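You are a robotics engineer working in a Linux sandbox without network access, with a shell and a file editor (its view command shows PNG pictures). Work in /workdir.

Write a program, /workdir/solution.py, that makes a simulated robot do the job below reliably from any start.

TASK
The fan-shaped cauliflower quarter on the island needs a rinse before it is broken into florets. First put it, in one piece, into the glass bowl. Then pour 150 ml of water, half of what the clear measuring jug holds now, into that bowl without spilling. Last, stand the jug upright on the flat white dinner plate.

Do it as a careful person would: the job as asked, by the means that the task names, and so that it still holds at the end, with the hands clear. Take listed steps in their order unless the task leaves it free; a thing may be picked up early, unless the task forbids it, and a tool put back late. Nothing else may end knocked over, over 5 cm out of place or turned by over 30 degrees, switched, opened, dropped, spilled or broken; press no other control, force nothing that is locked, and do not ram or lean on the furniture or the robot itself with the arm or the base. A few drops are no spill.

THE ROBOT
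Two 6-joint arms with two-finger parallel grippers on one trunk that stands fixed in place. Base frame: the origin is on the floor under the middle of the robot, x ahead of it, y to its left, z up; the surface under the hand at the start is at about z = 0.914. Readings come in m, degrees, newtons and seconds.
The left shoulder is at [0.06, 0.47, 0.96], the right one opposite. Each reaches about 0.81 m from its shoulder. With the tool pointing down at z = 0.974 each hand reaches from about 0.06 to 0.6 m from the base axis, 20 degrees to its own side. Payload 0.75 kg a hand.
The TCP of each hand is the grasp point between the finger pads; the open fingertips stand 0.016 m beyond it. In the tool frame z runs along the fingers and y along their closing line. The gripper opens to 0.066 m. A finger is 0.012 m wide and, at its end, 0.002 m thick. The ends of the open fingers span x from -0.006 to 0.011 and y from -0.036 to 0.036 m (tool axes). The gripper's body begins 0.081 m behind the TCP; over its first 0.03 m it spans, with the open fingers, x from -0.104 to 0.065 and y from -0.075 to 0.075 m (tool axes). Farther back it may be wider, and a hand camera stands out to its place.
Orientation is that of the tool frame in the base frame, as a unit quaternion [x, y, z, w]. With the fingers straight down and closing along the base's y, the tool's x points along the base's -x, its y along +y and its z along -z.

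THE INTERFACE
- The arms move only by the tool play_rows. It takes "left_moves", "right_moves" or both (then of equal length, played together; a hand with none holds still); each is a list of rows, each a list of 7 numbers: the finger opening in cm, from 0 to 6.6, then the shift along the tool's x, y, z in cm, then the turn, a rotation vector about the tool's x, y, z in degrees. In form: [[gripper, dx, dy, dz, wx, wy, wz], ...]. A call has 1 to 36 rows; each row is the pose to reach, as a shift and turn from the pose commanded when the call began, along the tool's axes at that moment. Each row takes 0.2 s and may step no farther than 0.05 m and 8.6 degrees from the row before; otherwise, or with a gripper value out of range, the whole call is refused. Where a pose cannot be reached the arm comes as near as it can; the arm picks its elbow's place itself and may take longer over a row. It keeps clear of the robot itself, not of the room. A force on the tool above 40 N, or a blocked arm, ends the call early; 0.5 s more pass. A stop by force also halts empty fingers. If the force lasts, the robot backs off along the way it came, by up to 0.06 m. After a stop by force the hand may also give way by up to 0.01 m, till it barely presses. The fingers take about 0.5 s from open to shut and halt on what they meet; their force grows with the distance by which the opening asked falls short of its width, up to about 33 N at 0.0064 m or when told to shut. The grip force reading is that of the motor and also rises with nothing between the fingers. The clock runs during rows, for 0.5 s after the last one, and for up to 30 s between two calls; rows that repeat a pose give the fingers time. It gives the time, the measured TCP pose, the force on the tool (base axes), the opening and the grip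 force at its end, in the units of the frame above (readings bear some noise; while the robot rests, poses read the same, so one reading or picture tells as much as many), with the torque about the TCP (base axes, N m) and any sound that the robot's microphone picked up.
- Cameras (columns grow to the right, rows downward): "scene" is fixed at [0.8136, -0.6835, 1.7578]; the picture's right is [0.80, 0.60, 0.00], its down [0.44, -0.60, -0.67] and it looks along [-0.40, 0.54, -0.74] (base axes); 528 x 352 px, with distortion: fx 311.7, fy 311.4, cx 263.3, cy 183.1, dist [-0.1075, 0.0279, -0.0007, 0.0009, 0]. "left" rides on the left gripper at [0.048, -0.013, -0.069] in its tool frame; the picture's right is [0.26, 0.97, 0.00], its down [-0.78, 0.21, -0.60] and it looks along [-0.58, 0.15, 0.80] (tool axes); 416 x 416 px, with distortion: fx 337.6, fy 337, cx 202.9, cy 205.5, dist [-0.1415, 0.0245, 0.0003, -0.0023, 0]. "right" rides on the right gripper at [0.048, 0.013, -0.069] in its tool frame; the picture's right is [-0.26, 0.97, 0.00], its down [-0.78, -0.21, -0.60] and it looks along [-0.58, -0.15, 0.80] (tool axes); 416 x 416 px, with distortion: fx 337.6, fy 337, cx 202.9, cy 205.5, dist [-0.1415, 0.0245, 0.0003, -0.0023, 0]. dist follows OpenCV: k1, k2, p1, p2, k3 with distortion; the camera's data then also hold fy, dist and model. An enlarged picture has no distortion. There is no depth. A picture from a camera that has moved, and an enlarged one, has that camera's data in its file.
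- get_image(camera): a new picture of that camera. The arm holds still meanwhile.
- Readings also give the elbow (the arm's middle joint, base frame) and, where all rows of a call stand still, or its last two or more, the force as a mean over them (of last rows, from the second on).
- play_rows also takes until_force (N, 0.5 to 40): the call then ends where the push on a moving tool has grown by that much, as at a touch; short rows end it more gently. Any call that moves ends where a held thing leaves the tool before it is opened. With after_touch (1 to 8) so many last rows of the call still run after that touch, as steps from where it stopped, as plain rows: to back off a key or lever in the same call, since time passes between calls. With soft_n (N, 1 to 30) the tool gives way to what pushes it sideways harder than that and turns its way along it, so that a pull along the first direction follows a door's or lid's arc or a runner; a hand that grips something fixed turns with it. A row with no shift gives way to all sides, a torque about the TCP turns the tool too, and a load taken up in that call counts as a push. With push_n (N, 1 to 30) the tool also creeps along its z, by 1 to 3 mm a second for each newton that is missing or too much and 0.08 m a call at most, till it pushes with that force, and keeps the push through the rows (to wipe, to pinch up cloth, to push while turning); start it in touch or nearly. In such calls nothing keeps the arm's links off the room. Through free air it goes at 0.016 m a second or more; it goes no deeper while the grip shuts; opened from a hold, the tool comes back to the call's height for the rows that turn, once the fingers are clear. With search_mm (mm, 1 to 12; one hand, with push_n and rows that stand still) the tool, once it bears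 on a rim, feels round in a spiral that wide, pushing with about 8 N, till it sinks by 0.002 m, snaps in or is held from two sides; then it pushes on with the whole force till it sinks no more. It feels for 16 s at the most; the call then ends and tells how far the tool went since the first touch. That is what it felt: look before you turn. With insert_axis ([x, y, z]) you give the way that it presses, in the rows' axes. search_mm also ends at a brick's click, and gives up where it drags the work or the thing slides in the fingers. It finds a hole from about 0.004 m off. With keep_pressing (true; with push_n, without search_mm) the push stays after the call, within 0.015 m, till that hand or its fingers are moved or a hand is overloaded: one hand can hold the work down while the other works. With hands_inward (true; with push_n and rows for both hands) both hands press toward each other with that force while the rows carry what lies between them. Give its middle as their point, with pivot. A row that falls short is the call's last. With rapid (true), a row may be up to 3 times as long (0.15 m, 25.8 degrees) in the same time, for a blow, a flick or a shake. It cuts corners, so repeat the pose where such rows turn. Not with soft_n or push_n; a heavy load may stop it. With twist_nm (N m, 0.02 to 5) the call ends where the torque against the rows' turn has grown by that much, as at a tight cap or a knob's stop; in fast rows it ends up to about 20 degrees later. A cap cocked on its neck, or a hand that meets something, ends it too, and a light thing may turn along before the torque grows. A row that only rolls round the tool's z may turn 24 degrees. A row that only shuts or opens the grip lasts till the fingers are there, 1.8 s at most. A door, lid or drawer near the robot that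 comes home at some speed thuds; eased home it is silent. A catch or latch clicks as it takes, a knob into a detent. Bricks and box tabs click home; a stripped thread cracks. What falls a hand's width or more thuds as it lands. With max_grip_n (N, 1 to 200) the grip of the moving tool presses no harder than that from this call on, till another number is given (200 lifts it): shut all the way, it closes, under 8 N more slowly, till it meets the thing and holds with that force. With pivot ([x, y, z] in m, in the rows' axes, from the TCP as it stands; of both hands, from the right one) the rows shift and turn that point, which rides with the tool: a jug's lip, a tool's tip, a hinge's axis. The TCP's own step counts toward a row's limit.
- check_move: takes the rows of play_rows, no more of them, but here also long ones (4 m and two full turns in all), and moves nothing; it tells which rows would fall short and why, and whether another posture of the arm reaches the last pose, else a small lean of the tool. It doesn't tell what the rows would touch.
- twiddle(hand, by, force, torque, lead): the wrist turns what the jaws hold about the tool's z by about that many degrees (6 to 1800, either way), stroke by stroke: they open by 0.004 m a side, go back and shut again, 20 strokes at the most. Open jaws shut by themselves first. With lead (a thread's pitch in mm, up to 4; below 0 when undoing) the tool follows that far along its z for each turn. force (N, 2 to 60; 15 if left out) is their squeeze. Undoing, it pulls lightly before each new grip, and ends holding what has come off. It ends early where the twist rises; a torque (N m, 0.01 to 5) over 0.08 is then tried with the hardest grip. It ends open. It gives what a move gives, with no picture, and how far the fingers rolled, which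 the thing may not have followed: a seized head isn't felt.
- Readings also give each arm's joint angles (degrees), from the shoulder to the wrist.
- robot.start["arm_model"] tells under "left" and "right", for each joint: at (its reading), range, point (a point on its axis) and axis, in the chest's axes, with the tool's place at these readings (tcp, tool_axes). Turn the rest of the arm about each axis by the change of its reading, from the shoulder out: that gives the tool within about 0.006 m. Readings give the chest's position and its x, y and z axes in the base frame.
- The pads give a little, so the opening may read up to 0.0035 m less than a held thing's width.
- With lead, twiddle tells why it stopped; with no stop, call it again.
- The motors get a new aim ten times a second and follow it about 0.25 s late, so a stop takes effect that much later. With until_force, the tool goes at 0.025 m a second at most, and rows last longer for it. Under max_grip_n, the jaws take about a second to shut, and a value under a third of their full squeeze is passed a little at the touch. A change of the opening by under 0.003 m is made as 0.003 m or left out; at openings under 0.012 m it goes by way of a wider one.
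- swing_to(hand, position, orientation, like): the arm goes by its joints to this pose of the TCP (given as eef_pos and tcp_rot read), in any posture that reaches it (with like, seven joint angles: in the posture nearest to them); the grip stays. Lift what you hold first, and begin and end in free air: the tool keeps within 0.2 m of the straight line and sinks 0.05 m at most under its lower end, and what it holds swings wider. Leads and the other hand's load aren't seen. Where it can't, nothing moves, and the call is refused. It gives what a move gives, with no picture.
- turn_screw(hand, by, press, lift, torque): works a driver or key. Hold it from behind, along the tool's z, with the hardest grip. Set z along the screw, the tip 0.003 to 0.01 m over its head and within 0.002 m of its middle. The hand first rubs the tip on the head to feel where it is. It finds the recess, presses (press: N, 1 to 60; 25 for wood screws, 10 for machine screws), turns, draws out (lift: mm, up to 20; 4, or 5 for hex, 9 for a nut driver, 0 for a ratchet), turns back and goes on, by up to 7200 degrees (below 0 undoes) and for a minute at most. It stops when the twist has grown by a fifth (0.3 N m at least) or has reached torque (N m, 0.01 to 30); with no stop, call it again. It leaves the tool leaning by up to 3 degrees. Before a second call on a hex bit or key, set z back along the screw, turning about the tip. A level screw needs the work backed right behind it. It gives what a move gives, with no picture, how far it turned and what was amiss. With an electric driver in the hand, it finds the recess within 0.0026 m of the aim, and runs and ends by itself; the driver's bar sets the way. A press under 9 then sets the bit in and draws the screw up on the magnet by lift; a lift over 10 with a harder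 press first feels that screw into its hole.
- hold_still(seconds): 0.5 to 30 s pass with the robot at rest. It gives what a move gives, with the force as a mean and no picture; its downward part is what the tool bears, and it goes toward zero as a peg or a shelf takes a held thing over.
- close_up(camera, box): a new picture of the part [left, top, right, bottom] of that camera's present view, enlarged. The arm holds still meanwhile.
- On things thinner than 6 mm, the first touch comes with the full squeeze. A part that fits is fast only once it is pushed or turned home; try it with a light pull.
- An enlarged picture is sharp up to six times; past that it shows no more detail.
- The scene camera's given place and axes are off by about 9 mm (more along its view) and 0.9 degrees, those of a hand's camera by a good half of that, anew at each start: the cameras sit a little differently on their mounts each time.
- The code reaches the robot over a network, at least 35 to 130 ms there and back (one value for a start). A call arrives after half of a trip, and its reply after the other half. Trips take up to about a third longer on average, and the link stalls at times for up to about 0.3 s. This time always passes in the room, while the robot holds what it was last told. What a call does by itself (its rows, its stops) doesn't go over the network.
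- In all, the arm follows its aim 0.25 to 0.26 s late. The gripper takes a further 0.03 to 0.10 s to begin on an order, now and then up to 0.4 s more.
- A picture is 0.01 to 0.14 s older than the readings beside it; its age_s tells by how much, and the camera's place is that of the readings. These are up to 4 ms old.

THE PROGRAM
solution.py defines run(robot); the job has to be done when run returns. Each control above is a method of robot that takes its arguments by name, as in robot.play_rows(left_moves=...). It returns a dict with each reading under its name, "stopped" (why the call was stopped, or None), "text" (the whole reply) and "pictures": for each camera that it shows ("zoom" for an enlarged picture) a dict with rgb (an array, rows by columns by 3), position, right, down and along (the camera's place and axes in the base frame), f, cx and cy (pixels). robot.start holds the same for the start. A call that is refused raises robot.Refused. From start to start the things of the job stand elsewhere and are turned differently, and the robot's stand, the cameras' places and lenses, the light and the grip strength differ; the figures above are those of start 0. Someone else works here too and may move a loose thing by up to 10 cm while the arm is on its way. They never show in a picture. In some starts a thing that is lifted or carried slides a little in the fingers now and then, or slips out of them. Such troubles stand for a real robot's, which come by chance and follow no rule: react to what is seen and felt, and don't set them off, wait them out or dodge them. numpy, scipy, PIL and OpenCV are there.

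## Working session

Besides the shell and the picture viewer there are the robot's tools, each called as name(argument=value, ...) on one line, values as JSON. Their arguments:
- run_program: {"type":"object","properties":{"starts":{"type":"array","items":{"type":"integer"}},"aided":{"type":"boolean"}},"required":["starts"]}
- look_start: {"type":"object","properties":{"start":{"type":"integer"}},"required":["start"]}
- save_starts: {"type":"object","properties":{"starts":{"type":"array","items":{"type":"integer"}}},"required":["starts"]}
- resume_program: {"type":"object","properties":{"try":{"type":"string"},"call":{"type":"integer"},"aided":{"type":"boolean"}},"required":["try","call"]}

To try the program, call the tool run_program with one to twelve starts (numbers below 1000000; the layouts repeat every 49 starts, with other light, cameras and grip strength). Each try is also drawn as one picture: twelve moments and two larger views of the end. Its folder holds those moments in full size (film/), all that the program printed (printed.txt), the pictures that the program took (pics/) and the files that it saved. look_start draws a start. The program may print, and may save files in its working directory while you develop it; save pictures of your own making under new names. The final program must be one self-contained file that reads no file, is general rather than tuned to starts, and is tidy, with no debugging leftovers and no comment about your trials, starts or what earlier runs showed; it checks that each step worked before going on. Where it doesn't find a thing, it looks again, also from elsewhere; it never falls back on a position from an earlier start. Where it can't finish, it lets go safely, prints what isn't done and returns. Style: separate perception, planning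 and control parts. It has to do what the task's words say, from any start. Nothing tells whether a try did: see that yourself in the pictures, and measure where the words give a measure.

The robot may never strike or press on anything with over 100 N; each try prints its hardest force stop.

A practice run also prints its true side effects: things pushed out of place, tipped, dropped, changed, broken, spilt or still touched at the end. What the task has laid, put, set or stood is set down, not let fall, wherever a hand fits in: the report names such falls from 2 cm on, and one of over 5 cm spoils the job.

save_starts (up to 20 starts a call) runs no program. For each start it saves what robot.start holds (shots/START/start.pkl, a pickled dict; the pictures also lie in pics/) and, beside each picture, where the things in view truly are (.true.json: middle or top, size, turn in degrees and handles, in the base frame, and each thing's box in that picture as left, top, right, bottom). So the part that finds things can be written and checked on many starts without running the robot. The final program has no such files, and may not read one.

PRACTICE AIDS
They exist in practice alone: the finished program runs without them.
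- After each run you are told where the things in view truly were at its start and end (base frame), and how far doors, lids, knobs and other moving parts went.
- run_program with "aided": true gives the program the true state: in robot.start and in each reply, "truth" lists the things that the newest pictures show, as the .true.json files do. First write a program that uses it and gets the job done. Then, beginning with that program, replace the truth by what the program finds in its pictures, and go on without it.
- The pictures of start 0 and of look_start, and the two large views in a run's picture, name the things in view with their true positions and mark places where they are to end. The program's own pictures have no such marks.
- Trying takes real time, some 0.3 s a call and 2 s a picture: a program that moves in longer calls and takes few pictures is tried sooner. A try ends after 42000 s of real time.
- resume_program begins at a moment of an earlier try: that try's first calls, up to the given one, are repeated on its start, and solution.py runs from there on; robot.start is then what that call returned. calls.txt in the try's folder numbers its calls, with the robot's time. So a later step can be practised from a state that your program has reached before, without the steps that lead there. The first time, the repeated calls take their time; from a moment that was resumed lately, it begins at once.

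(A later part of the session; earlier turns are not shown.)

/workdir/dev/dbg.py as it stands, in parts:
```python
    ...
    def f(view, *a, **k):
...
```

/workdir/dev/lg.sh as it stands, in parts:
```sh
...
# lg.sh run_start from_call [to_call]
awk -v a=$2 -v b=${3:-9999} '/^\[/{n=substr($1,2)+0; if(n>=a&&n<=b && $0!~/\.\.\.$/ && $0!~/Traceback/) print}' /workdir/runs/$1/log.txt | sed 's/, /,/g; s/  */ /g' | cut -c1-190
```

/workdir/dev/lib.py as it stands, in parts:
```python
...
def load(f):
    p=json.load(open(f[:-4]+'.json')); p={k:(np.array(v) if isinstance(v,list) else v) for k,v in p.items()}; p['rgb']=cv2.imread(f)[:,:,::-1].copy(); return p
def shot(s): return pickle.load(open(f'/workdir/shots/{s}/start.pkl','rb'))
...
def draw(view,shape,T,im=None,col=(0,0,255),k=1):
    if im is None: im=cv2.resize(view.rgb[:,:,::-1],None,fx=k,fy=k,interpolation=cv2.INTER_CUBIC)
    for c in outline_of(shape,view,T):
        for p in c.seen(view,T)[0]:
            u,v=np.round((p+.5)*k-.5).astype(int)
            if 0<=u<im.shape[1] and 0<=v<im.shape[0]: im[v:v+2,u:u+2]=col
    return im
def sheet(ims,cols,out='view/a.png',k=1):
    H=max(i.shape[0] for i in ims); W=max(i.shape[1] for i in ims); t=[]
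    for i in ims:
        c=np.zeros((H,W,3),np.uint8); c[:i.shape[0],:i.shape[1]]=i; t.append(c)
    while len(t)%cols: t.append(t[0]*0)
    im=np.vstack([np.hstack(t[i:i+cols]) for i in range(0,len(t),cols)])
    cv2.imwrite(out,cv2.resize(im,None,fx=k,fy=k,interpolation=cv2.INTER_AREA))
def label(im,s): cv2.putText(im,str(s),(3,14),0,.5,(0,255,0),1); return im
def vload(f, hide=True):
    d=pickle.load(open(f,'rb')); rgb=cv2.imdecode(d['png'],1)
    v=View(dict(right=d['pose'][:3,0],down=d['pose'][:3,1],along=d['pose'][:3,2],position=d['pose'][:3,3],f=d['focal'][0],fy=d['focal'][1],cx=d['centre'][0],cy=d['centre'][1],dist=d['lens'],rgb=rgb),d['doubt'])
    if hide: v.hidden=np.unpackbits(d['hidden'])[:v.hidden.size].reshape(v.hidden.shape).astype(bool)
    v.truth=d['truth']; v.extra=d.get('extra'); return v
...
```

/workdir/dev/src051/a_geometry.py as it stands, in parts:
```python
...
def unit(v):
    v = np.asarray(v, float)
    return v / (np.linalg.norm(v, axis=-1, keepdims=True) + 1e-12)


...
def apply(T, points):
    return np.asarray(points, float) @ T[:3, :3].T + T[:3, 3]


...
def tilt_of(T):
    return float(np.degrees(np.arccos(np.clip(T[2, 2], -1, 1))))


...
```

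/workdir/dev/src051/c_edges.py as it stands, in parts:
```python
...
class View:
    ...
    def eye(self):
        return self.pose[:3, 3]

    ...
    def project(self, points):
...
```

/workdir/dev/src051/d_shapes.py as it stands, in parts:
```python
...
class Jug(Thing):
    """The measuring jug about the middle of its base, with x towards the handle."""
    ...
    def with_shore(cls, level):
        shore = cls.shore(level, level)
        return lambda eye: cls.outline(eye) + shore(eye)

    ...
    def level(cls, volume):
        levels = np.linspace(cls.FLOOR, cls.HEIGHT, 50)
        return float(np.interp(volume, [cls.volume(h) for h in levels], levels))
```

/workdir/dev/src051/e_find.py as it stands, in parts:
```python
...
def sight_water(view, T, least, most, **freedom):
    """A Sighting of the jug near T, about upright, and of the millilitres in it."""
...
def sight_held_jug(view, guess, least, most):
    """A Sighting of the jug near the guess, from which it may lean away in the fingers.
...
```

run_program(starts=[92,93,94,95,97,98,99,100,101,102,103,104])

```text
start 92: the program ran to its end; ended at 504 s after 305 calls; force stops 0; side effects: none; picture: runs/051_start92/film.png
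truly, at the start (base frame, m): cored cauliflower quarter middle [0.606, 0.381, 0.976], turned -90.0 degrees; glass bowl middle [0.507, 0.157, 0.961], turned 88.0 degrees; measuring jug middle [0.58, -0.031, 0.986], turned -180.0 degrees; dinner plate middle [0.51, -0.27, 0.926], turned -90.0 degrees; cauliflower floret middle [0.58, 0.431, 0.968], turned -90.0 degrees; cauliflower floret middle [0.565, 0.406, 0.947], turned -90.0 degrees; cauliflower floret middle [0.569, 0.366, 0.943], turned -90.0 degrees; cauliflower leaf middle [0.569, 0.335, 0.943], turned -90.0 degrees; cauliflower floret middle [0.587, 0.347, 0.954], turned -90.0 degrees; cauliflower floret middle [0.61, 0.416, 0.947], turned -90.0 degrees; cauliflower floret middle [0.625, 0.379, 0.942], turned -90.0 degrees; cauliflower floret middle [0.635, 0.363, 0.968], turned -90.0 degrees
truly, at the end (base frame, m): glass bowl middle [0.507, 0.157, 0.961], turned 88.0 degrees; measuring jug middle [0.519, -0.352, 0.993], turned 174.0 degrees; dinner plate middle [0.532, -0.354, 0.926], turned -89.0 degrees; cauliflower floret middle [0.494, 0.172, 1.012], turned -79.0 degrees; cauliflower floret middle [0.514, 0.187, 0.981], turned -79.0 degrees; cauliflower floret middle [0.475, 0.162, 0.984], turned -79.0 degrees; cauliflower floret middle [0.531, 0.172, 0.948], turned -79.0 degrees
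ml t303 t304 t303 t303 t306 t307 311 199 160 t150 goal 154

start 93: the program ran to its end; ended at 491 s after 319 calls; force stops 0; side effects: none; picture: runs/051_start93/film.png
truly, at the start (base frame, m): cored cauliflower quarter middle [0.506, 0.331, 0.976], turned -90.0 degrees; glass bowl middle [0.517, 0.156, 0.961], turned 92.0 degrees; measuring jug middle [0.436, -0.047, 0.986], turned -178.0 degrees; dinner plate middle [0.41, -0.32, 0.926], turned -90.0 degrees; cauliflower floret middle [0.48, 0.381, 0.968], turned -90.0 degrees; cauliflower floret middle [0.465, 0.356, 0.947], turned -90.0 degrees; cauliflower floret middle [0.469, 0.316, 0.943], turned -90.0 degrees; cauliflower floret middle [0.487, 0.297, 0.954], turned -90.0 degrees; cauliflower floret middle [0.525, 0.329, 0.942], turned -90.0 degrees; cauliflower floret middle [0.535, 0.313, 0.968], turned -90.0 degrees
truly, at the end (base frame, m): glass bowl middle [0.517, 0.156, 0.961], turned 92.0 degrees; measuring jug middle [0.394, -0.321, 0.993], turned -169.0 degrees; dinner plate middle [0.41, -0.32, 0.926], turned -90.0 degrees; cauliflower floret middle [0.505, 0.17, 1.013], turned -81.0 degrees; cauliflower floret middle [0.484, 0.16, 0.986], turned -81.0 degrees; cauliflower floret middle [0.523, 0.186, 0.981], turned -81.0 degrees
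Setback: the jug has slid in the fingers and needs a new hold.
Setback: the jug has slid in the fingers and needs a new hold.
ml t303 t303 t299 t299 299 209 156 t152 goal 149

start 94: the program ran to its end; ended at 505 s after 298 calls; force stops 0; side effects: none; picture: runs/051_start94/film.png
truly, at the start (base frame, m): cored cauliflower quarter middle [0.556, 0.381, 0.976], turned -90.0 degrees; glass bowl middle [0.505, 0.2, 0.961], turned -86.0 degrees; measuring jug middle [0.42, -0.035, 0.986], turned 4.0 degrees; dinner plate middle [0.46, -0.27, 0.926], turned -90.0 degrees; cauliflower leaf middle [0.519, 0.335, 0.943], turned -90.0 degrees; cauliflower floret middle [0.537, 0.347, 0.954], turned -90.0 degrees; cauliflower floret middle [0.519, 0.366, 0.943], turned -90.0 degrees; cauliflower floret middle [0.515, 0.406, 0.947], turned -90.0 degrees; cauliflower floret middle [0.585, 0.363, 0.968], turned -90.0 degrees; cauliflower floret middle [0.53, 0.431, 0.968], turned -90.0 degrees; cauliflower floret middle [0.575, 0.379, 0.942], turned -90.0 degrees; cauliflower floret middle [0.56, 0.416, 0.947], turned -90.0 degrees
truly, at the end (base frame, m): cored cauliflower quarter middle [0.55, 0.151, 0.974], turned -56.0 degrees; glass bowl middle [0.529, 0.151, 0.961], turned -86.0 degrees; measuring jug middle [0.445, -0.271, 0.993], turned -167.0 degrees; dinner plate middle [0.46, -0.27, 0.926], turned -90.0 degrees; cauliflower floret middle [0.509, 0.163, 1.013], turned -56.0 degrees; cauliflower floret middle [0.495, 0.146, 0.985], turned -56.0 degrees; cauliflower floret middle [0.51, 0.127, 0.951], turned -56.0 degrees; cauliflower floret middle [0.536, 0.127, 0.94], turned -56.0 degrees; cauliflower floret middle [0.57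, 0.166, 0.949], turned -56.0 degrees
ml t300 t299 t299 t299 t302 t302 t302 t301 316 184 163 157 t137 goal 151

start 95: the program ran to its end; ended at 440 s after 278 calls; force stops 0; side effects: none; picture: runs/051_start95/film.png
truly, at the start (base frame, m): cored cauliflower quarter middle [0.556, 0.381, 0.976], turned -90.0 degrees; glass bowl middle [0.509, 0.215, 0.961], turned -90.0 degrees; measuring jug middle [0.452, -0.006, 0.986], turned -90.0 degrees; dinner plate middle [0.424, -0.278, 0.926], turned 3.0 degrees; cauliflower leaf middle [0.519, 0.335, 0.943], turned -90.0 degrees; cauliflower floret middle [0.537, 0.347, 0.954], turned -90.0 degrees; cauliflower floret middle [0.519, 0.366, 0.943], turned -90.0 degrees; cauliflower floret middle [0.515, 0.406, 0.947], turned -90.0 degrees; cauliflower floret middle [0.53, 0.431, 0.968], turned -90.0 degrees; cauliflower floret middle [0.585, 0.363, 0.968], turned -90.0 degrees
truly, at the end (base frame, m): glass bowl middle [0.509, 0.215, 0.961], turned -90.0 degrees; measuring jug middle [0.411, -0.278, 0.993], turned -167.0 degrees; dinner plate middle [0.424, -0.278, 0.926], turned 3.0 degrees; cauliflower floret middle [0.491, 0.242, 1.012], turned -85.0 degrees; cauliflower floret middle [0.47, 0.231, 0.986], turned -85.0 degrees; cauliflower floret middle [0.474, 0.206, 0.954], turned -85.0 degrees; cauliflower floret middle [0.496, 0.193, 0.942], turned -85.0 degrees; cauliflower crumb middle [0.615, -0.29, 0.916], turned -90.0 degrees
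ml t302 t303 t300 t300 302 239 169 143 t140 goal 152

start 97: the program ran to its end; ended at 455 s after 259 calls; force stops 0; side effects: none; picture: runs/051_start97/film.png
truly, at the start (base frame, m): cored cauliflower quarter middle [0.556, 0.381, 0.976], turned -90.0 degrees; glass bowl middle [0.509, 0.215, 0.961], turned -90.0 degrees; measuring jug middle [0.459, 0.03, 0.986], turned 3.0 degrees; dinner plate middle [0.431, -0.342, 0.926], turned 3.0 degrees; cauliflower leaf middle [0.519, 0.335, 0.943], turned -90.0 degrees; cauliflower floret middle [0.537, 0.347, 0.954], turned -90.0 degrees; cauliflower floret middle [0.519, 0.366, 0.943], turned -90.0 degrees; cauliflower floret middle [0.515, 0.406, 0.947], turned -90.0 degrees; cauliflower floret middle [0.53, 0.431, 0.968], turned -90.0 degrees; cauliflower floret middle [0.585, 0.363, 0.968], turned -90.0 degrees; cauliflower floret middle [0.575, 0.379, 0.942], turned -90.0 degrees
truly, at the end (base frame, m): glass bowl middle [0.509, 0.215, 0.961], turned -90.0 degrees; measuring jug middle [0.417, -0.346, 0.993], turned -168.0 degrees; dinner plate middle [0.431, -0.342, 0.926], turned 3.0 degrees; cauliflower floret middle [0.502, 0.233, 1.012], turned -96.0 degrees; cauliflower floret middle [0.481, 0.229, 0.984], turned -96.0 degrees; cauliflower floret middle [0.526, 0.241, 0.98], turned -96.0 degrees; cauliflower floret middle [0.501, 0.185, 0.941], turned -96.0 degrees; cauliflower crumb middle [0.615, -0.29, 0.916], turned -90.0 degrees
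ml t302 t302 t305 t306 t305 t305 302 215 186 150 t137 goal 155

start 98: the program ran to its end; ended at 430 s after 272 calls; force stops 0; side effects: none; picture: runs/051_start98/film.png
truly, at the start (base frame, m): cored cauliflower quarter middle [0.556, 0.331, 0.976], turned -90.0 degrees; glass bowl middle [0.486, 0.135, 0.961], turned -9.0 degrees; measuring jug middle [0.386, -0.06, 0.986], turned 2.0 degrees; dinner plate middle [0.429, -0.378, 0.926], turned 178.0 degrees; cauliflower floret middle [0.53, 0.381, 0.968], turned -90.0 degrees; cauliflower floret middle [0.515, 0.356, 0.947], turned -90.0 degrees; cauliflower floret middle [0.519, 0.316, 0.943], turned -90.0 degrees; cauliflower floret middle [0.56, 0.366, 0.947], turned -90.0 degrees; cauliflower floret middle [0.537, 0.297, 0.954], turned -90.0 degrees; cauliflower floret middle [0.575, 0.329, 0.942], turned -90.0 degrees; cauliflower floret middle [0.585, 0.313, 0.968], turned -90.0 degrees
truly, at the end (base frame, m): glass bowl middle [0.486, 0.135, 0.961], turned -9.0 degrees; measuring jug middle [0.415, -0.38, 0.993], turned 172.0 degrees; dinner plate middle [0.429, -0.378, 0.926], turned 178.0 degrees; cauliflower floret middle [0.466, 0.166, 1.012], turned -87.0 degrees; cauliflower floret middle [0.444, 0.155, 0.986], turned -87.0 degrees; cauliflower floret middle [0.484, 0.178, 0.979], turned -87.0 degrees; cauliflower crumb middle [0.615, -0.34, 0.916], turned -90.0 degrees; cauliflower floret middle [0.448, 0.13, 0.954], turned -87.0 degrees; cauliflower floret middle [0.497, 0.159, 0.946], turned -87.0 degrees
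Setback: the jug has slid in the fingers and needs a new hold.
ml t305 t306 t305 t306 327 185 t153 t147 t152 goal 156

start 99: the program ran to its end; ended at 520 s after 336 calls; force stops 0; side effects: none; picture: runs/051_start99/film.png
truly, at the start (base frame, m): cored cauliflower quarter middle [0.556, 0.431, 0.976], turned -90.0 degrees; glass bowl middle [0.401, 0.256, 0.961], turned -180.0 degrees; measuring jug middle [0.437, 0.038, 0.986], turned 81.0 degrees; dinner plate middle [0.424, -0.236, 0.926], turned -85.0 degrees; cauliflower leaf middle [0.519, 0.385, 0.943], turned -90.0 degrees; cauliflower floret middle [0.537, 0.397, 0.954], turned -90.0 degrees; cauliflower floret middle [0.519, 0.416, 0.943], turned -90.0 degrees; cauliflower floret middle [0.515, 0.456, 0.947], turned -90.0 degrees; cauliflower floret middle [0.53, 0.481, 0.968], turned -90.0 degrees; cauliflower floret middle [0.585, 0.413, 0.968], turned -90.0 degrees; cauliflower floret middle [0.575, 0.429, 0.942], turned -90.0 degrees; cauliflower floret middle [0.56, 0.466, 0.947], turned -90.0 degrees
truly, at the end (base frame, m): glass bowl middle [0.401, 0.256, 0.961], turned -179.0 degrees; measuring jug middle [0.42, -0.218, 0.993], turned 102.0 degrees; dinner plate middle [0.424, -0.236, 0.926], turned -85.0 degrees; cauliflower floret middle [0.391, 0.272, 1.013], turned -89.0 degrees; cauliflower floret middle [0.37, 0.265, 0.985], turned -89.0 degrees; cauliflower floret middle [0.412, 0.285, 0.981], turned -89.0 degrees
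Setback: the water's level is not to be seen.
[277] SHORT n: row 1 (row 1: the arm can't take that pose from this posture; short by 0.0 m and 5.0 degrees)
Setback: the left hand is out of reach, approached as far as the arm can: row 1 (row 1: the arm can't take that pose from this posture; short by 0.0 m and 5.0 degrees).
ml t307 t307 t305 t304 t305 t304 301 225 166 t150 t119 t165 goal 155

start 100: the program ran to its end; ended at 445 s after 275 calls; force stops 0; side effects: none; picture: runs/051_start100/film.png
truly, at the start (base frame, m): cored cauliflower quarter middle [0.506, 0.381, 0.976], turned -90.0 degrees; glass bowl middle [0.44, 0.175, 0.961], turned -83.0 degrees; measuring jug middle [0.45, -0.049, 0.986], turned 6.0 degrees; dinner plate middle [0.375, -0.303, 0.926], turned 93.0 degrees; cauliflower leaf middle [0.469, 0.335, 0.943], turned -90.0 degrees; cauliflower floret middle [0.487, 0.347, 0.954], turned -90.0 degrees; cauliflower floret middle [0.469, 0.366, 0.943], turned -90.0 degrees; cauliflower floret middle [0.465, 0.406, 0.947], turned -90.0 degrees; cauliflower floret middle [0.535, 0.363, 0.968], turned -90.0 degrees; cauliflower floret middle [0.48, 0.431, 0.968], turned -90.0 degrees; cauliflower floret middle [0.525, 0.379, 0.942], turned -90.0 degrees
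truly, at the end (base frame, m): cored cauliflower quarter middle [0.455, 0.157, 0.976], turned -99.0 degrees; glass bowl middle [0.44, 0.175, 0.961], turned -83.0 degrees; measuring jug middle [0.401, -0.341, 0.993], turned -179.0 degrees; dinner plate middle [0.413, -0.343, 0.926], turned 93.0 degrees; cauliflower floret middle [0.433, 0.196, 1.012], turned -99.0 degrees; cauliflower floret middle [0.412, 0.192, 0.984], turned -99.0 degrees; cauliflower floret middle [0.457, 0.202, 0.98], turned -99.0 degrees; cauliflower crumb middle [0.565, -0.29, 0.916], turned -90.0 degrees
ml t306 t306 t310 t311 t309 t309 297 201 166 t154 goal 159

start 101: the program ran to its end; ended at 413 s after 203 calls; force stops 0; side effects: none; picture: runs/051_start101/film.png
truly, at the start (base frame, m): cored cauliflower quarter middle [0.456, 0.281, 0.976], turned -90.0 degrees; glass bowl middle [0.409, 0.115, 0.961], turned -90.0 degrees; measuring jug middle [0.354, -0.115, 0.986], turned -64.0 degrees; dinner plate middle [0.36, -0.37, 0.926], turned -90.0 degrees; cauliflower floret middle [0.415, 0.306, 0.947], turned -90.0 degrees; cauliflower floret middle [0.419, 0.266, 0.943], turned -90.0 degrees; cauliflower floret middle [0.437, 0.247, 0.954], turned -90.0 degrees; cauliflower floret middle [0.485, 0.263, 0.968], turned -90.0 degrees
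truly, at the end (base frame, m): cored cauliflower quarter middle [0.426, 0.096, 0.976], turned -95.0 degrees; glass bowl middle [0.409, 0.115, 0.961], turned -90.0 degrees; measuring jug middle [0.366, -0.38, 0.993], turned -55.0 degrees; dinner plate middle [0.36, -0.37, 0.926], turned -90.0 degrees; cauliflower floret middle [0.402, 0.133, 1.012], turned -95.0 degrees; cauliflower floret middle [0.381, 0.129, 0.983], turned -95.0 degrees; cauliflower floret middle [0.426, 0.141, 0.981], turned -95.0 degrees; cauliflower crumb middle [0.615, -0.612, 0.918], turned -90.0 degrees; cauliflower floret middle [0.382, 0.104, 0.951], turned -95.0 degrees
Setback: the quarter is not where it was.
ml t302 t302 297 177 157 t161 goal 152

start 102: the program ran to its end; ended at 304 s after 215 calls; force stops 0; side effects: none; picture: runs/051_start102/film.png
truly, at the start (base frame, m): cored cauliflower quarter middle [0.456, 0.281, 0.976], turned -90.0 degrees; glass bowl middle [0.369, 0.095, 0.961], turned 97.0 degrees; measuring jug middle [0.356, -0.133, 0.986], turned -92.0 degrees; dinner plate middle [0.36, -0.37, 0.926], turned -90.0 degrees; cauliflower floret middle [0.43, 0.331, 0.968], turned -90.0 degrees; cauliflower floret middle [0.415, 0.306, 0.947], turned -90.0 degrees; cauliflower floret middle [0.419, 0.266, 0.943], turned -90.0 degrees; cauliflower floret middle [0.437, 0.247, 0.954], turned -90.0 degrees; cauliflower floret middle [0.485, 0.263, 0.968], turned -90.0 degrees
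truly, at the end (base frame, m): cored cauliflower quarter middle [0.386, 0.077, 0.974], turned -94.0 degrees; glass bowl middle [0.369, 0.095, 0.961], turned 97.0 degrees; measuring jug middle [0.358, -0.383, 0.993], turned -46.0 degrees; dinner plate middle [0.36, -0.37, 0.926], turned -90.0 degrees; cauliflower floret middle [0.361, 0.111, 1.013], turned -94.0 degrees; cauliflower floret middle [0.383, 0.122, 0.981], turned -94.0 degrees; cauliflower floret middle [0.339, 0.106, 0.985], turned -94.0 degrees; cauliflower floret middle [0.34, 0.083, 0.951], turned -94.0 degrees
ml t307 t307 307 196 162 t162 goal 157

start 103: the program ran to its end; ended at 403 s after 227 calls; force stops 0; side effects: none; picture: runs/051_start103/film.png
truly, at the start (base frame, m): cored cauliflower quarter middle [0.456, 0.281, 0.976], turned -90.0 degrees; glass bowl middle [0.434, 0.086, 0.961], turned 96.0 degrees; measuring jug middle [0.356, -0.109, 0.986], turned 2.0 degrees; dinner plate middle [0.36, -0.37, 0.926], turned -90.0 degrees; cauliflower floret middle [0.43, 0.331, 0.968], turned -90.0 degrees; cauliflower floret middle [0.415, 0.306, 0.947], turned -90.0 degrees; cauliflower floret middle [0.46, 0.316, 0.947], turned -90.0 degrees; cauliflower floret middle [0.419, 0.266, 0.943], turned -90.0 degrees; cauliflower floret middle [0.437, 0.247, 0.954], turned -90.0 degrees; cauliflower floret middle [0.475, 0.279, 0.942], turned -90.0 degrees; cauliflower floret middle [0.485, 0.263, 0.968], turned -90.0 degrees
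truly, at the end (base frame, m): cored cauliflower quarter middle [0.453, 0.069, 0.976], turned -89.0 degrees; glass bowl middle [0.434, 0.086, 0.961], turned 96.0 degrees; measuring jug middle [0.348, -0.362, 0.993], turned 156.0 degrees; dinner plate middle [0.36, -0.37, 0.926], turned -90.0 degrees; cauliflower crumb middle [0.515, -0.39, 0.916], turned -90.0 degrees; cauliflower floret middle [0.425, 0.104, 1.012], turned -89.0 degrees; cauliflower floret middle [0.448, 0.114, 0.98], turned -89.0 degrees; cauliflower floret middle [0.405, 0.097, 0.983], turned -89.0 degrees
ml t306 t306 t302 t302 311 212 170 162 t158 goal 156

start 104: the program ran to its end; ended at 418 s after 260 calls; force stops 0; side effects: none; picture: runs/051_start104/film.png
truly, at the start (base frame, m): cored cauliflower quarter middle [0.556, 0.331, 0.976], turned -90.0 degrees; glass bowl middle [0.509, 0.165, 0.961], turned -90.0 degrees; measuring jug middle [0.508, -0.071, 0.986], turned -170.0 degrees; dinner plate middle [0.46, -0.32, 0.926], turned -90.0 degrees; cauliflower floret middle [0.53, 0.381, 0.968], turned -90.0 degrees; cauliflower floret middle [0.515, 0.356, 0.947], turned -90.0 degrees; cauliflower floret middle [0.519, 0.316, 0.943], turned -90.0 degrees; cauliflower floret middle [0.56, 0.366, 0.947], turned -90.0 degrees; cauliflower floret middle [0.537, 0.297, 0.954], turned -90.0 degrees; cauliflower floret middle [0.575, 0.329, 0.942], turned -90.0 degrees; cauliflower floret middle [0.585, 0.313, 0.968], turned -90.0 degrees
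truly, at the end (base frame, m): glass bowl middle [0.509, 0.165, 0.961], turned -90.0 degrees; measuring jug middle [0.443, -0.317, 0.993], turned -172.0 degrees; dinner plate middle [0.46, -0.32, 0.926], turned -90.0 degrees; cauliflower floret middle [0.491, 0.183, 1.012], turned -66.0 degrees; cauliflower floret middle [0.507, 0.202, 0.981], turned -66.0 degrees; cauliflower floret middle [0.474, 0.169, 0.984], turned -66.0 degrees; cauliflower crumb middle [0.615, -0.34, 0.916], turned -90.0 degrees
ml t306 t307 t317 t317 311 204 169 157 t151 goal 161
```

```bash
cd /workdir
for s in 93 98 99 101; do echo == $s; grep -E "SETBACK|take_back|land ok|lift ok|REL|level |water |plan |width|SHORT" runs/051_start$s/log.txt | sed 's/, /,/g; s/  */ /g' | cut -c1-140 | head -90; done | head -230
```

```text
== 93
[69] water 303 goal 153
[70] water 303 goal 153
[70] plan right handle None [0.383,-0.004,0.914] yaw 180 tilt 0.0 h 0.07
[74] plan right handle None [0.388,-0.001,0.914] yaw 180 tilt 0.0 h 0.07
[83] width 0.0096 at [357,-50,986] None
[86] width 0.0081 at [357,-43,984] None
[92] width 0.0099 at [356,-55,985] None
[95] lift ok t=142 w=0.0096 g=32.8 err=[-1,0,0] F=17 q=[41.0,6.0,104.0,68.0,42.0,-92.0] None
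[96] plan right handle None [0.387,-0.01,0.914] yaw 180 tilt 0.0 h 0.07
[102] land ok t=153 w=0.0096 g=33.2 err=[0,0,4] F=15 q=[52.0,10.0,113.0,88.0,29.0,-108.0] None
[111] water 299 goal 153
[112] water 299 goal 151
[112] plan left handle 225 [0.373,-0.001,0.966] yaw -135 tilt 0.0 h 0.07
[116] plan left handle 225 [0.366,0.001,0.966] yaw -135 tilt 0.0 h 0.07
[127] width 0.0099 at [297,0,991] None
[131] width 0.0086 at [297,-6,991] None
[134] width 0.0099 at [295,6,992] None
[137] lift ok t=205 w=0.0096 g=33.0 err=[1,0,1] F=8 q=[54.0,3.0,108.0,70.0,26.0,-80.0] None
[138] plan left handle 225 [0.377,0.009,0.966] yaw -135 tilt 0.0 h 0.07
[147] level 147s 0.63 0.84 300 ml
[151] level 151s 0.64 0.85 298 ml
[151] water 299 goal 149
[151] REL 0.64 slid -9 chg [1.0,0.8,-0.7] shift [-3,-1] w 0.0096
[162] level 162s 0.68 0.85 208 ml
[166] level 166s 0.67 0.86 209 ml
[166] water 209 goal 149
[166] REL 0.67 slid -11 chg [0.9,0.2,6.7] shift [0,-1] w 0.0096
[179] level 179s 0.67 0.83 156 ml
[183] level 183s 0.68 0.83 156 ml
[183] water 156 goal 149
[183] REL 0.68 slid -12 chg [0.9,0.1,7.6] shift [0,0] w 0.0096
[184] plan left handle None [0.348,0.039,0.914] yaw -150 tilt 0.0 h 0.07
[194] land ok t=303 w=0.0096 g=33.0 err=[0,-2,1] F=6 q=[74.0,8.0,116.0,-106.0,19.0,122.0] None
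[204] plan right handle None [0.413,-0.32,0.922] yaw -165 tilt 0.0 h 0.07
[208] plan right handle None [0.407,-0.323,0.922] yaw -165 tilt 0.0 h 0.07
[218] width 0.0044 at [256,-4,973] None
[221] width 0.0094 at [262,-22,974] None
[225] lift ok t=348 w=0.0062 g=32.8 err=[0,1,1] F=20 q=[46.0,12.0,101.0,72.0,60.0,-108.0] None
[225] step SETBACK the jug has slid in the fingers and needs a new hold
[225] take_back ...
[228] land ok t=355 w=0.006 g=33.3 err=[2,1,8] F=13 q=[46.0,18.0,105.0,78.0,59.0,-118.0] None
[228] take_back ok t=355 w=0.006 g=33.3 err=[2,1,8] F=13 q=[46.0,18.0,105.0,78.0,59.0,-118.0] True None
[240] plan right handle None [0.412,-0.327,0.922] yaw -165 tilt 0.0 h 0.07
[244] plan right handle None [0.405,-0.322,0.922] yaw -165 tilt 0.0 h 0.07
[252] width 0.0049 at [262,-9,975] None
[256] width 0.0099 at [266,-28,976] None
[260] lift ok t=401 w=0.0091 g=33.1 err=[0,1,-1] F=12 q=[47.0,7.0,107.0,75.0,52.0,-106.0] None
[260] step SETBACK the jug has slid in the fingers and needs a new hold
[260] take_back ...
[263] land ok t=408 w=0.0091 g=33.6 err=[-2,4,20] F=17 q=[47.0,13.0,111.0,84.0,52.0,-118.0] None
[263] take_back ok t=408 w=0.0091 g=33.6 err=[-2,4,20] F=17 q=[47.0,13.0,111.0,84.0,52.0,-118.0] True None
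[275] plan right handle None [0.412,-0.328,0.922] yaw -165 tilt 0.0 h 0.07
[279] plan right handle None [0.411,-0.321,0.922] yaw -165 tilt 0.0 h 0.07
[288] width 0.0065 at [272,-14,982] None
[291] width 0.0096 at [273,-29,981] None
[295] lift ok t=453 w=0.0096 g=33.2 err=[1,0,0] F=17 q=[49.0,3.0,109.0,72.0,42.0,-98.0] None
[296] plan right handle None [0.412,-0.334,0.922] yaw -165 tilt 0.0 h 0.07
[306] level 306s 0.72 0.79 162 ml
[306] REL 0.72 slid 0 chg [0.1,2.0,-4.2] shift [-5,17] w 0.0096
[310] land ok t=479 w=0.0096 g=32.9 err=[2,2,12] F=25 q=[-10.0,-3.0,130.0,58.0,86.0,-132.0] None
[319] water 152 goal 149
== 98
[71] water 305 goal 155
[72] water 306 goal 156
[72] plan right rim None [0.369,-0.078,0.914] yaw 90 tilt 0.0 h 0.0
[76] plan right rim None [0.377,-0.068,0.914] yaw 90 tilt 0.0 h 0.0
[85] width 0.0052 at [367,-123,1049] None
[85] plan right rim None [0.381,-0.067,0.914] yaw 90 tilt 0.0 h 0.0
[96] water 305 goal 155
[97] water 306 goal 156
[97] plan left handle 105 [0.441,0.343,0.966] yaw 105 tilt 0.0 h 0.13
[101] plan left handle 105 [0.444,0.363,0.966] yaw 105 tilt 0.0 h 0.13
[110] width 0.0076 at [400,42,991] None
[113] width 0.0104 at [388,44,991] None
[115] lift ok t=179 w=0.0104 g=20.7 err=[-1,0,0] F=3 q=[68.0,15.0,90.0,-63.0,55.0,89.0] None
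[116] plan left handle 75 [0.549,0.364,0.966] yaw 75 tilt 0.0 h 0.13
[126] level 126s 0.63 0.71 326 ml
[130] level 130s 0.63 0.71 327 ml
[130] water 327 goal 156
[130] REL 0.63 slid -3 chg [2.1,-9.7,-7.3] shift [10,-28] w 0.0104
[141] level 141s 0.64 0.74 185 ml
[145] level 145s 0.64 0.74 185 ml
[145] water 185 goal 156
[145] REL 0.64 slid 1 chg [0.7,-4.8,-6.4] shift [3,-2] w 0.0088
[145] step SETBACK the jug has slid in the fingers and needs a new hold
[145] take_back ...
[148] land ok t=242 w=0.0088 g=21.1 err=[2,7,11] F=15 q=[-6.0,9.0,111.0,85.0,25.0,-98.0] None
[148] take_back ok t=242 w=0.0088 g=21.1 err=[2,7,11] F=15 q=[-6.0,9.0,111.0,85.0,25.0,-98.0] True None
[159] water 153 goal 156
[160] water 147 goal 156
[160] plan left rim None [0.561,0.331,0.914] yaw 177 tilt 0.0 h 0.0
[164] plan left rim None [0.55,0.342,0.914] yaw 177 tilt 0.0 h 0.0
[173] width 0.006 at [484,343,1055] None
[173] plan left rim None [0.544,0.341,0.914] yaw 177 tilt 0.0 h 0.0
[185] plan left handle None [0.434,-0.051,0.914] yaw -165 tilt 0.0 h 0.13
[189] plan left handle None [0.434,-0.051,0.914] yaw -165 tilt 0.0 h 0.13
[196] width 0.0088 at [474,346,989] None
[202] width 0.01 at [475,354,988] None
[206] lift ok t=326 w=0.0096 g=20.9 err=[1,1,-4] F=18 q=[-8.0,18.0,90.0,61.0,94.0,-115.0] None
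[207] plan left handle None [0.438,-0.042,0.914] yaw -165 tilt 0.0 h 0.13
[216] land ok t=350 w=0.0096 g=21.5 err=[-1,0,5] F=14 q=[58.0,21.0,97.0,100.0,13.0,-107.0] None
[226] plan right handle None [0.451,-0.38,0.922] yaw 180 tilt 0.0 h 0.07
[230] plan right handle None [0.422,-0.374,0.922] yaw 180 tilt 0.0 h 0.07
[238] width 0.0092 at [336,-69,990] None
[244] width 0.0076 at [333,-65,988] None
[248] width 0.01 at [337,-76,991] None
[252] lift ok t=400 w=0.01 g=21.1 err=[0,1,1] F=4 q=[36.0,7.0,102.0,68.0,59.0,-98.0] None
[253] plan right handle None [0.427,-0.375,0.922] yaw 180 tilt 0.0 h 0.07
[260] level 260s 0.70 0.89 158 ml
[260] REL 0.70 slid 0 chg [-0.2,-3.9,-0.7] shift [3,11] w 0.0092
[263] land ok t=417 w=0.0088 g=20.6 err=[-2,3,4] F=14 q=[-16.0,-10.0,135.0,64.0,79.0,-127.0] None
[272] water 152 goal 156
== 99
[67] water 307 goal 157
[68] water 307 goal 157
[68] plan left rim None [0.418,0.027,0.914] yaw 126 tilt 0.0 h 0.0
[72] plan left rim None [0.448,0.033,0.914] yaw 141 tilt 0.0 h 0.0
[81] width 0.0048 at [493,63,1050] None
[81] plan left rim None [0.448,0.033,0.914] yaw 111 tilt 0.0 h 0.0
[91] water 305 goal 157
[92] water 304 goal 156
[92] plan left rim None [0.458,0.041,0.914] yaw 141 tilt 0.0 h 0.0
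[96] plan left rim None [0.447,0.033,0.914] yaw 141 tilt 0.0 h 0.0
[104] width 0.0048 at [387,21,1045] None
[104] plan left rim None [0.446,0.029,0.914] yaw 126 tilt 0.0 h 0.0
[114] water 305 goal 155
[115] water 304 goal 155
[115] plan left handle 90 [0.407,0.47,0.966] yaw 90 tilt 0.0 h 0.13
[119] plan left handle 90 [0.418,0.49,0.966] yaw 90 tilt 0.0 h 0.13
[126] width 0.0066 at [405,117,994] None
[129] width 0.0095 at [391,111,995] None
[132] lift ok t=197 w=0.0097 g=32.9 err=[0,0,0] F=4 q=[69.0,21.0,82.0,-64.0,85.0,109.0] None
[133] plan left handle 90 [0.408,0.477,0.966] yaw 90 tilt 0.0 h 0.13
[142] level 142s 0.77 0.81 288 ml
[146] level 146s 0.77 0.83 310 ml
[150] level 150s 0.75 0.84 292 ml
[154] level 154s 0.74 0.83 304 ml
[158] level 158s 0.74 0.84 298 ml
[158] water 301 goal 155
[158] REL 0.74 slid -4 chg [0.9,-1.6,-3.6] shift [-2,-22] w 0.0097
[167] level 167s 0.78 0.83 251 ml
[171] level 171s 0.80 0.85 240 ml
[175] level 175s 0.80 0.87 223 ml
[179] level 179s 0.82 0.90 227 ml
[179] water 225 goal 155
[179] REL 0.77 slid 6 chg [1.6,2.5,-1.9] shift [-7,-4] w 0.0095
[191] level 191s 0.81 0.85 166 ml
[195] level 195s 0.80 0.85 167 ml
[195] water 166 goal 155
[195] REL 0.75 slid -1 chg [1.5,1.1,-2.7] shift [3,5] w 0.0094
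[204] level 204s 0.78 0.84 136 ml
[208] level 208s 0.80 0.84 117 ml
[212] level 212s 0.77 0.87 143 ml
[216] level 216s 0.77 0.89 129 ml
[220] level 220s 0.80 0.91 147 ml
[220] step SETBACK the water's level is not to be seen
[220] take_back ...
[223] land ok t=348 w=0.0099 g=32.9 err=[1,2,11] F=15 q=[-33.0,-21.0,147.0,95.0,36.0,-112.0] None
[223] take_back ok t=348 w=0.0099 g=32.9 err=[1,2,11] F=15 q=[-33.0,-21.0,147.0,95.0,36.0,-112.0] True None
[234] water 150 goal 155
[235] water 119 goal 155
[235] plan left handle None [0.409,-0.005,0.914] yaw 120 tilt 0.0 h 0.13
[239] plan left handle None [0.406,0.011,0.914] yaw 120 tilt 0.0 h 0.13
[252] width 0.0095 at [400,545,985] None
[255] width 0.0088 at [406,544,986] None
[261] width 0.0095 at [398,546,986] None
[264] lift ok t=402 w=0.0095 g=32.5 err=[1,1,1] F=5 q=[-33.0,-27.0,137.0,68.0,39.0,-78.0] None
[265] plan left handle None [0.411,-0.009,0.914] yaw 120 tilt 0.0 h 0.13
[276] land ok t=437 w=0.0099 g=32.5 err=[2,0,18] F=22 q=[73.0,31.0,77.0,-60.0,88.0,117.0] None
[277] SHORT n: row 1 (row 1: the arm can't take that pose from this posture; short by 0.0 m and 5.0 degrees)
[277] let_go SETBACK the left hand is out of reach,approached as far as the arm can: row 1 (row 1: the arm can't take that pose from this po
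[277] set_down SETBACK the left hand is out of reach,approached as far as the arm can: row 1 (row 1: the arm can't take that pose from this 
[277] step SETBACK the left hand is out of reach,approached as far as the arm can: row 1 (row 1: the arm can't take that pose from this po
[290] plan right handle None [0.42,-0.255,0.922] yaw 105 tilt 0.0 h 0.07
[294] plan right handle None [0.416,-0.234,0.922] yaw 105 tilt 0.0 h 0.07
[304] width 0.0095 at [374,56,979] None
[307] width 0.0083 at [379,58,978] None
[311] width 0.0095 at [368,55,979] None
[315] lift ok t=491 w=0.0097 g=33.2 err=[1,-1,-1] F=29 q=[73.0,32.0,63.0,-52.0,62.0,76.0] None
[316] plan right handle None [0.427,-0.253,0.922] yaw 105 tilt 0.0 h 0.07
[323] level 323s 0.68 0.77 175 ml
[323] REL 0.68 slid 12 chg [-0.2,-1.8,-3.4] shift [0,1] w 0.0097
[327] land ok t=509 w=0.0094 g=32.8 err=[1,1,8] F=14 q=[58.0,2.0,116.0,-69.0,42.0,100.0] None
[336] water 165 goal 155
== 101
[25] pinch SETBACK the quarter is not where it was
[25] move_into_bowl SETBACK the quarter is not where it was
[25] step SETBACK the quarter is not where it was
[98] water 302 goal 152
[99] water 302 goal 152
[99] plan right handle 315 [0.547,-0.062,0.966] yaw -45 tilt 0.0 h 0.07
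[103] plan right handle 315 [0.538,-0.055,0.966] yaw -45 tilt 0.0 h 0.07
[112] width 0.0085 at [407,-195,988] None
[116] width 0.0096 at [398,-202,988] None
[120] lift ok t=190 w=0.0096 g=33.4 err=[0,0,0] F=10 q=[40.0,-15.0,127.0,-24.0,9.0,28.0] None
[121] plan right handle 315 [0.544,-0.061,0.966] yaw -45 tilt 0.0 h 0.07
[129] level 129s 0.72 0.85 297 ml
[133] level 133s 0.72 0.85 297 ml
[133] water 297 goal 152
[133] REL 0.72 slid -4 chg [-1.4,0.0,2.5] shift [-4,5] w 0.0096
[151] level 151s 0.71 0.80 177 ml
[155] level 155s 0.71 0.80 177 ml
[155] water 177 goal 152
[155] REL 0.70 slid -5 chg [-1.7,0.5,2.7] shift [1,-1] w 0.0096
[175] level 175s 0.73 0.79 156 ml
[179] level 179s 0.69 0.78 159 ml
[179] water 157 goal 152
[179] REL 0.69 slid -6 chg [-1.5,0.4,3.6] shift [1,0] w 0.0096
[180] plan right handle None [0.361,-0.371,0.922] yaw -60 tilt 0.0 h 0.07
[190] level 190s 0.72 0.83 156 ml
[190] REL 0.72 slid 0 chg [-2.9,-0.4,3.5] shift [5,8] w 0.0096
[193] land ok t=401 w=0.0096 g=33.4 err=[0,-1,6] F=12 q=[-21.0,-14.0,139.0,78.0,50.0,-112.0] None
[203] water 161 goal 152
```

View /workdir/runs/051_start99/film.png

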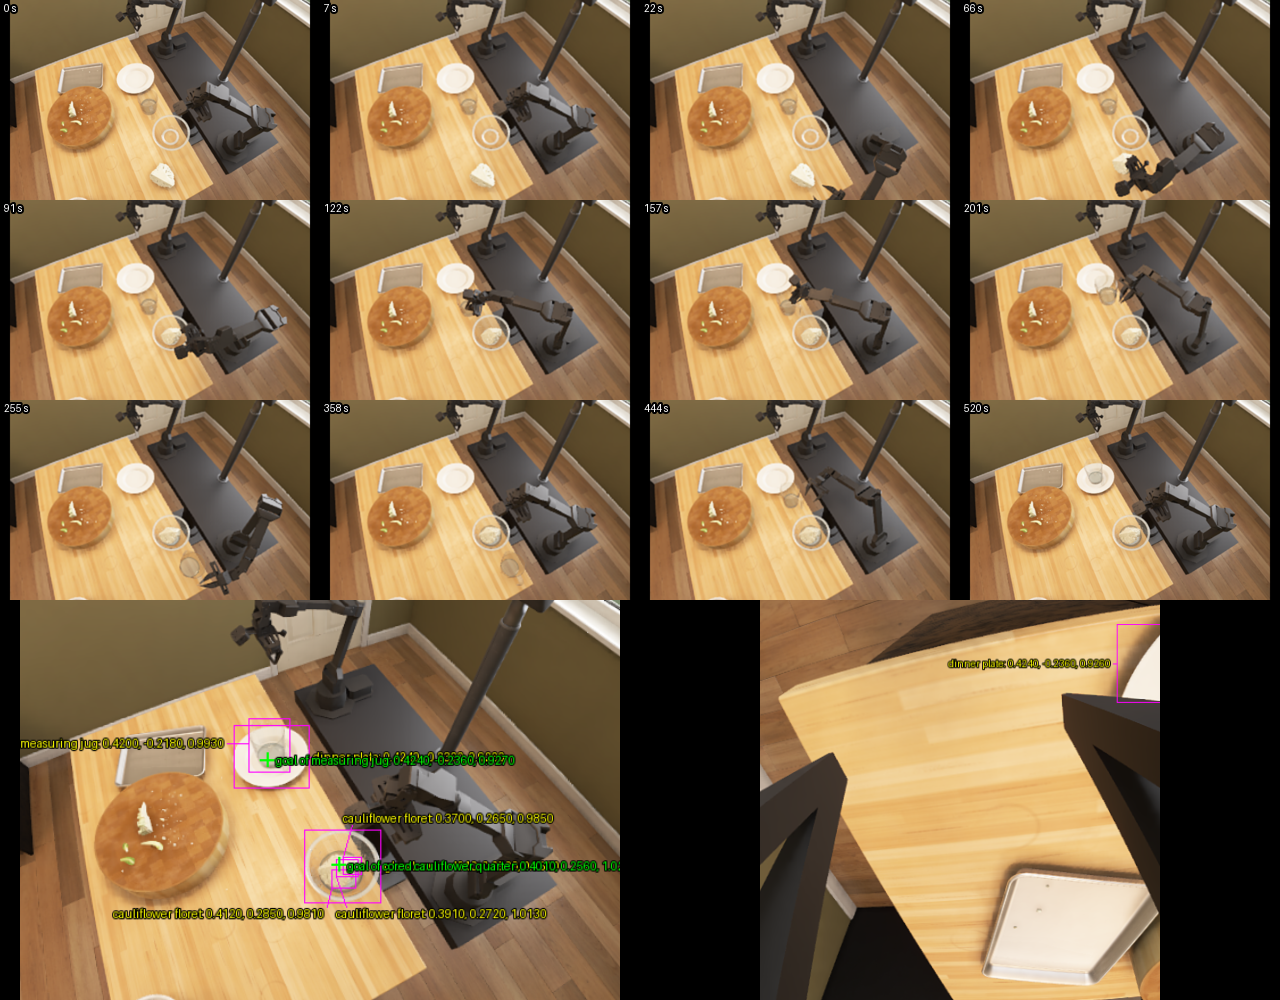

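```bash
cd /workdir && cat > dev/s4.py <<'EOF'
exec(open('dev/lib.py').read())
ims=[]
for a in sys.argv[1:]:
    r,t=a.split(':'); v=vload(f'runs/{r}/v{t}.pkl'); f=pickle.load(open(sorted(glob.glob(f'runs/{r}/f{t}_*.pkl'))[-1],'rb'))
    T=f[2][1]
    if f[0]=='held': v.pose=f[3]; s=sight_held_jug(v,f[1],*f[4])
    else: s=sight_water(v,T,70,360)
    T=s.pose; k=3; c=v.project(apply(T,(0,0,.025))); x0,y0=np.maximum((c-(75,75)).astype(int),0)
    raw=cv2.resize(v.rgb[:,:,::-1],None,fx=k,fy=k,interpolation=cv2.INTER_CUBIC)
    el=np.degrees(np.arcsin(unit(v.eye-T[:3,3])[2])); o=draw(v,Jug.with_shore(Jug.level(s.volume)),T,raw.copy(),k=k)
    for im in (raw,o): ims.append(label(im[y0*k:(y0+150)*k,x0*k:(x0+150)*k].copy(),f'{a} el{el:.0f} {s.volume:.0f}ml tilt{tilt_of(T):.1f}'))
sheet(ims,4,k=0.9)
EOF
python3 dev/s4.py 051_start99:204s 051_start99:208s 051_start99:234s 051_start99:235s 051_start99:323s 051_start99:336s
```

```text
(no output)
```

View /workdir/view/a.png

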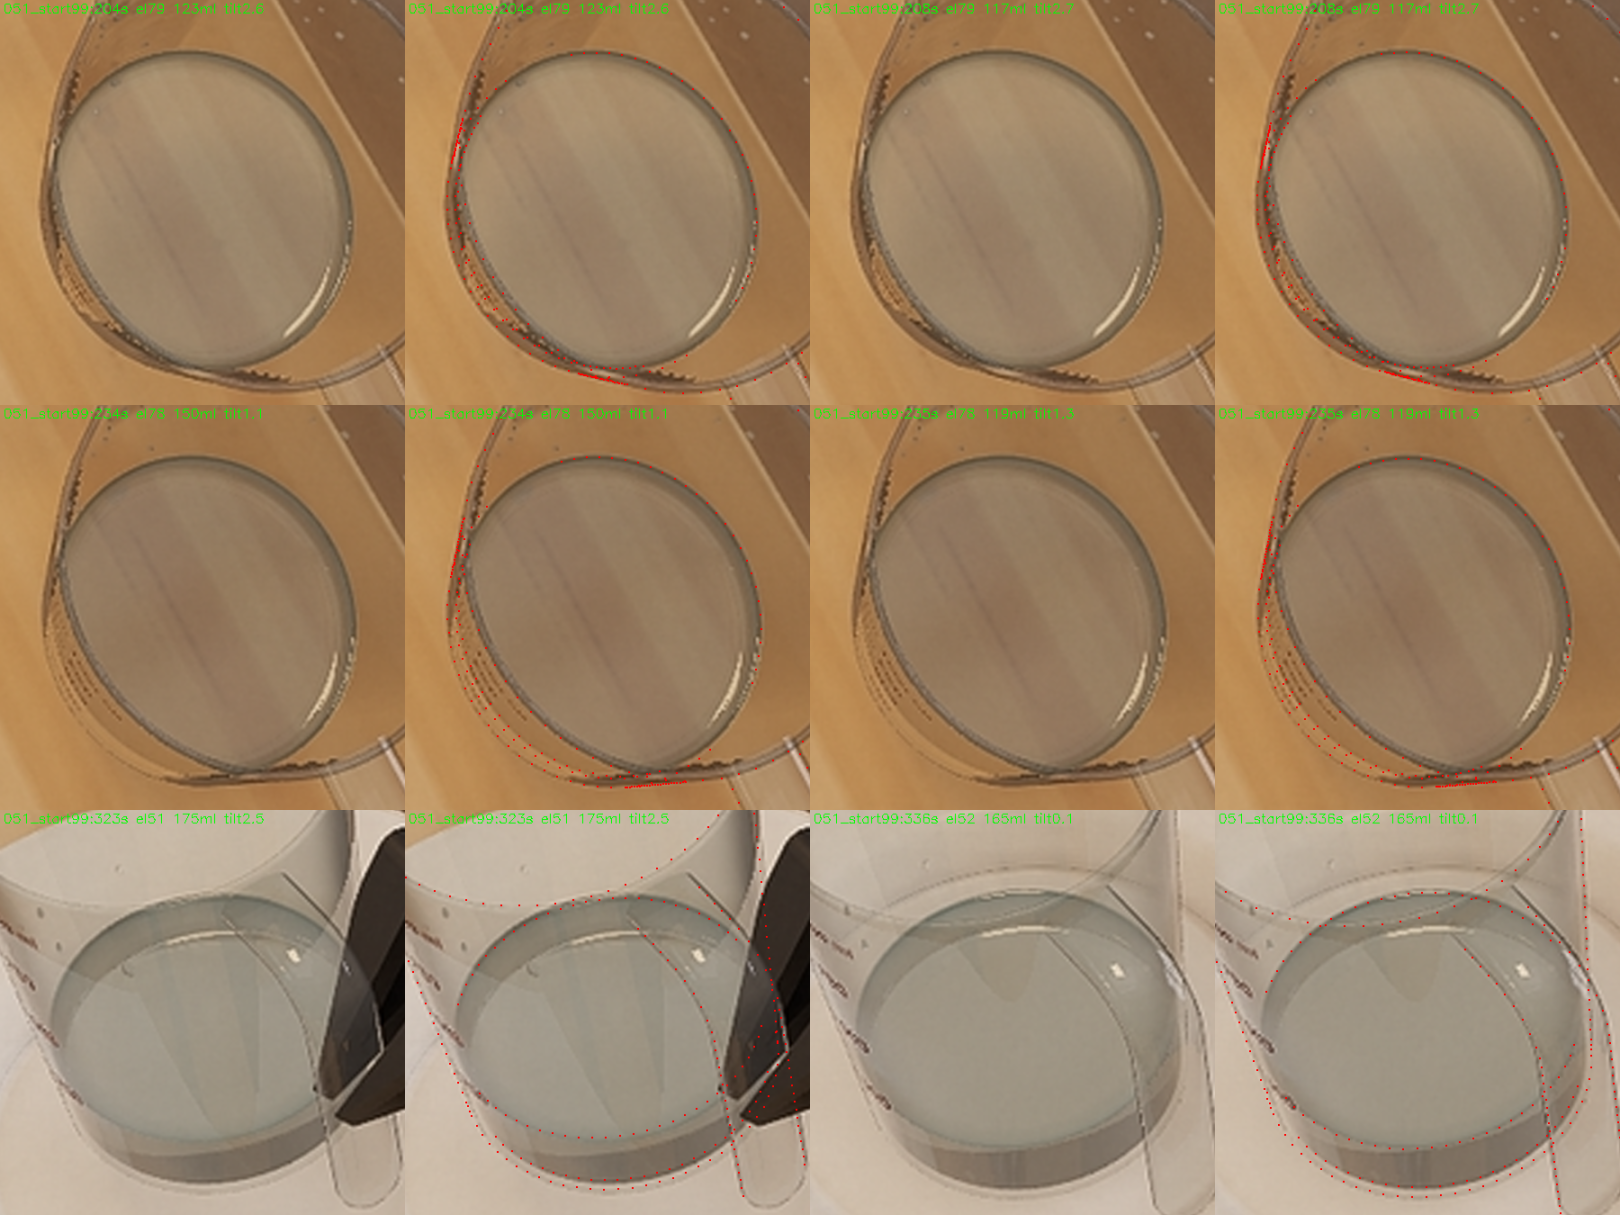

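```bash
cd /workdir && for s in 94 97; do grep -E "level |water " runs/051_start$s/log.txt | tail -7 | tr '\n' ' ' | sed 's/  */ /g'; echo; done; python3 - <<'EOF'
exec(open('dev/lib.py').read())
P=np.array([shot(s)['pictures']['scene']['position'] for s in range(49)]); print(P.round(2).tolist())
print([ (s,vload(sorted(glob.glob(f'runs/051_start{s}/v*s.pkl'))[0]).eye.round(2).tolist()) for s in (98,99,100,101)])
EOF
python3 dev/s4.py 051_start98:130s 051_start98:145s 051_start98:159s 051_start98:272s
```

```text
[227] level 227s 0.72 0.76 162 ml [227] water 163 goal 151 [238] level 238s 0.72 0.77 158 ml [242] level 242s 0.74 0.79 156 ml [242] water 157 goal 151 [286] level 286s 0.80 0.77 146 ml [298] water 137 goal 151 
[189] level 189s 0.65 0.81 186 ml [189] water 186 goal 155 [199] level 199s 0.65 0.77 148 ml [203] level 203s 0.65 0.76 151 ml [203] water 150 goal 155 [247] level 247s 0.68 0.72 133 ml [259] water 137 goal 155 
[[0.81, -0.68, 1.76], [0.92, -0.61, 1.64], [1.02, -0.35, 1.69], [0.88, -0.6, 1.72], [-0.15, -0.43, 1.93], [0.97, 0.05, 1.89], [1.04, 0.53, 1.65], [1.08, -0.13, 1.73], [0.28, 0.61, 1.87], [0.32, 0.58, 1.93], [0.98, -0.4, 1.76], [1.12, -0.36, 1.76], [0.81, 0.27, 1.95], [0.63, -0.62, 1.79], [-0.13, 0.63, 2.1], [1.09, -0.4, 1.62], [0.5, 0.6, 1.89], [0.83, 0.51, 1.81], [0.85, 0.68, 1.71], [1.07, 0.06, 1.88], [0.1, 0.46, 1.98], [0.23, -0.55, 1.87], [0.91, -0.56, 1.69], [0.36, 0.77, 1.75], [1.22, -0.23, 1.86], [0.83, -0.6, 1.75], [1.05, -0.22, 1.72], [0.76, -0.76, 1.6], [0.65, -0.95, 1.65], [-0.27, 0.54, 1.79], [1.03, -0.08, 2.01], [0.26, 0.57, 1.92], [0.81, 0.48, 1.85], [0.98, 0.02, 1.85], [0.83, -0.47, 1.79], [1.11, 0.03, 1.8], [0.72, -0.63, 1.76], [1.12, -0.33, 1.76], [0.78, -0.56, 1.82], [0.99, -0.13, 1.78], [0.66, -0.79, 1.66], [0.76, -0.76, 2.16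], [1.06, -0.07, 1.87], [1.06, 0.28, 1.81], [0.46, -0.56, 1.92], [0.88, -0.54, 1.73], [0.7, -0.62, 1.78], [1.03, -0.35, 1.85], [0.81, 0.66, 1.66]]
[(98, [0.44, 0.71, 1.83]), (99, [0.59, 0.51, 1.92]), (100, [0.86, -0.53, 1.74]), (101, [-0.28, 0.61, 1.65])]
```

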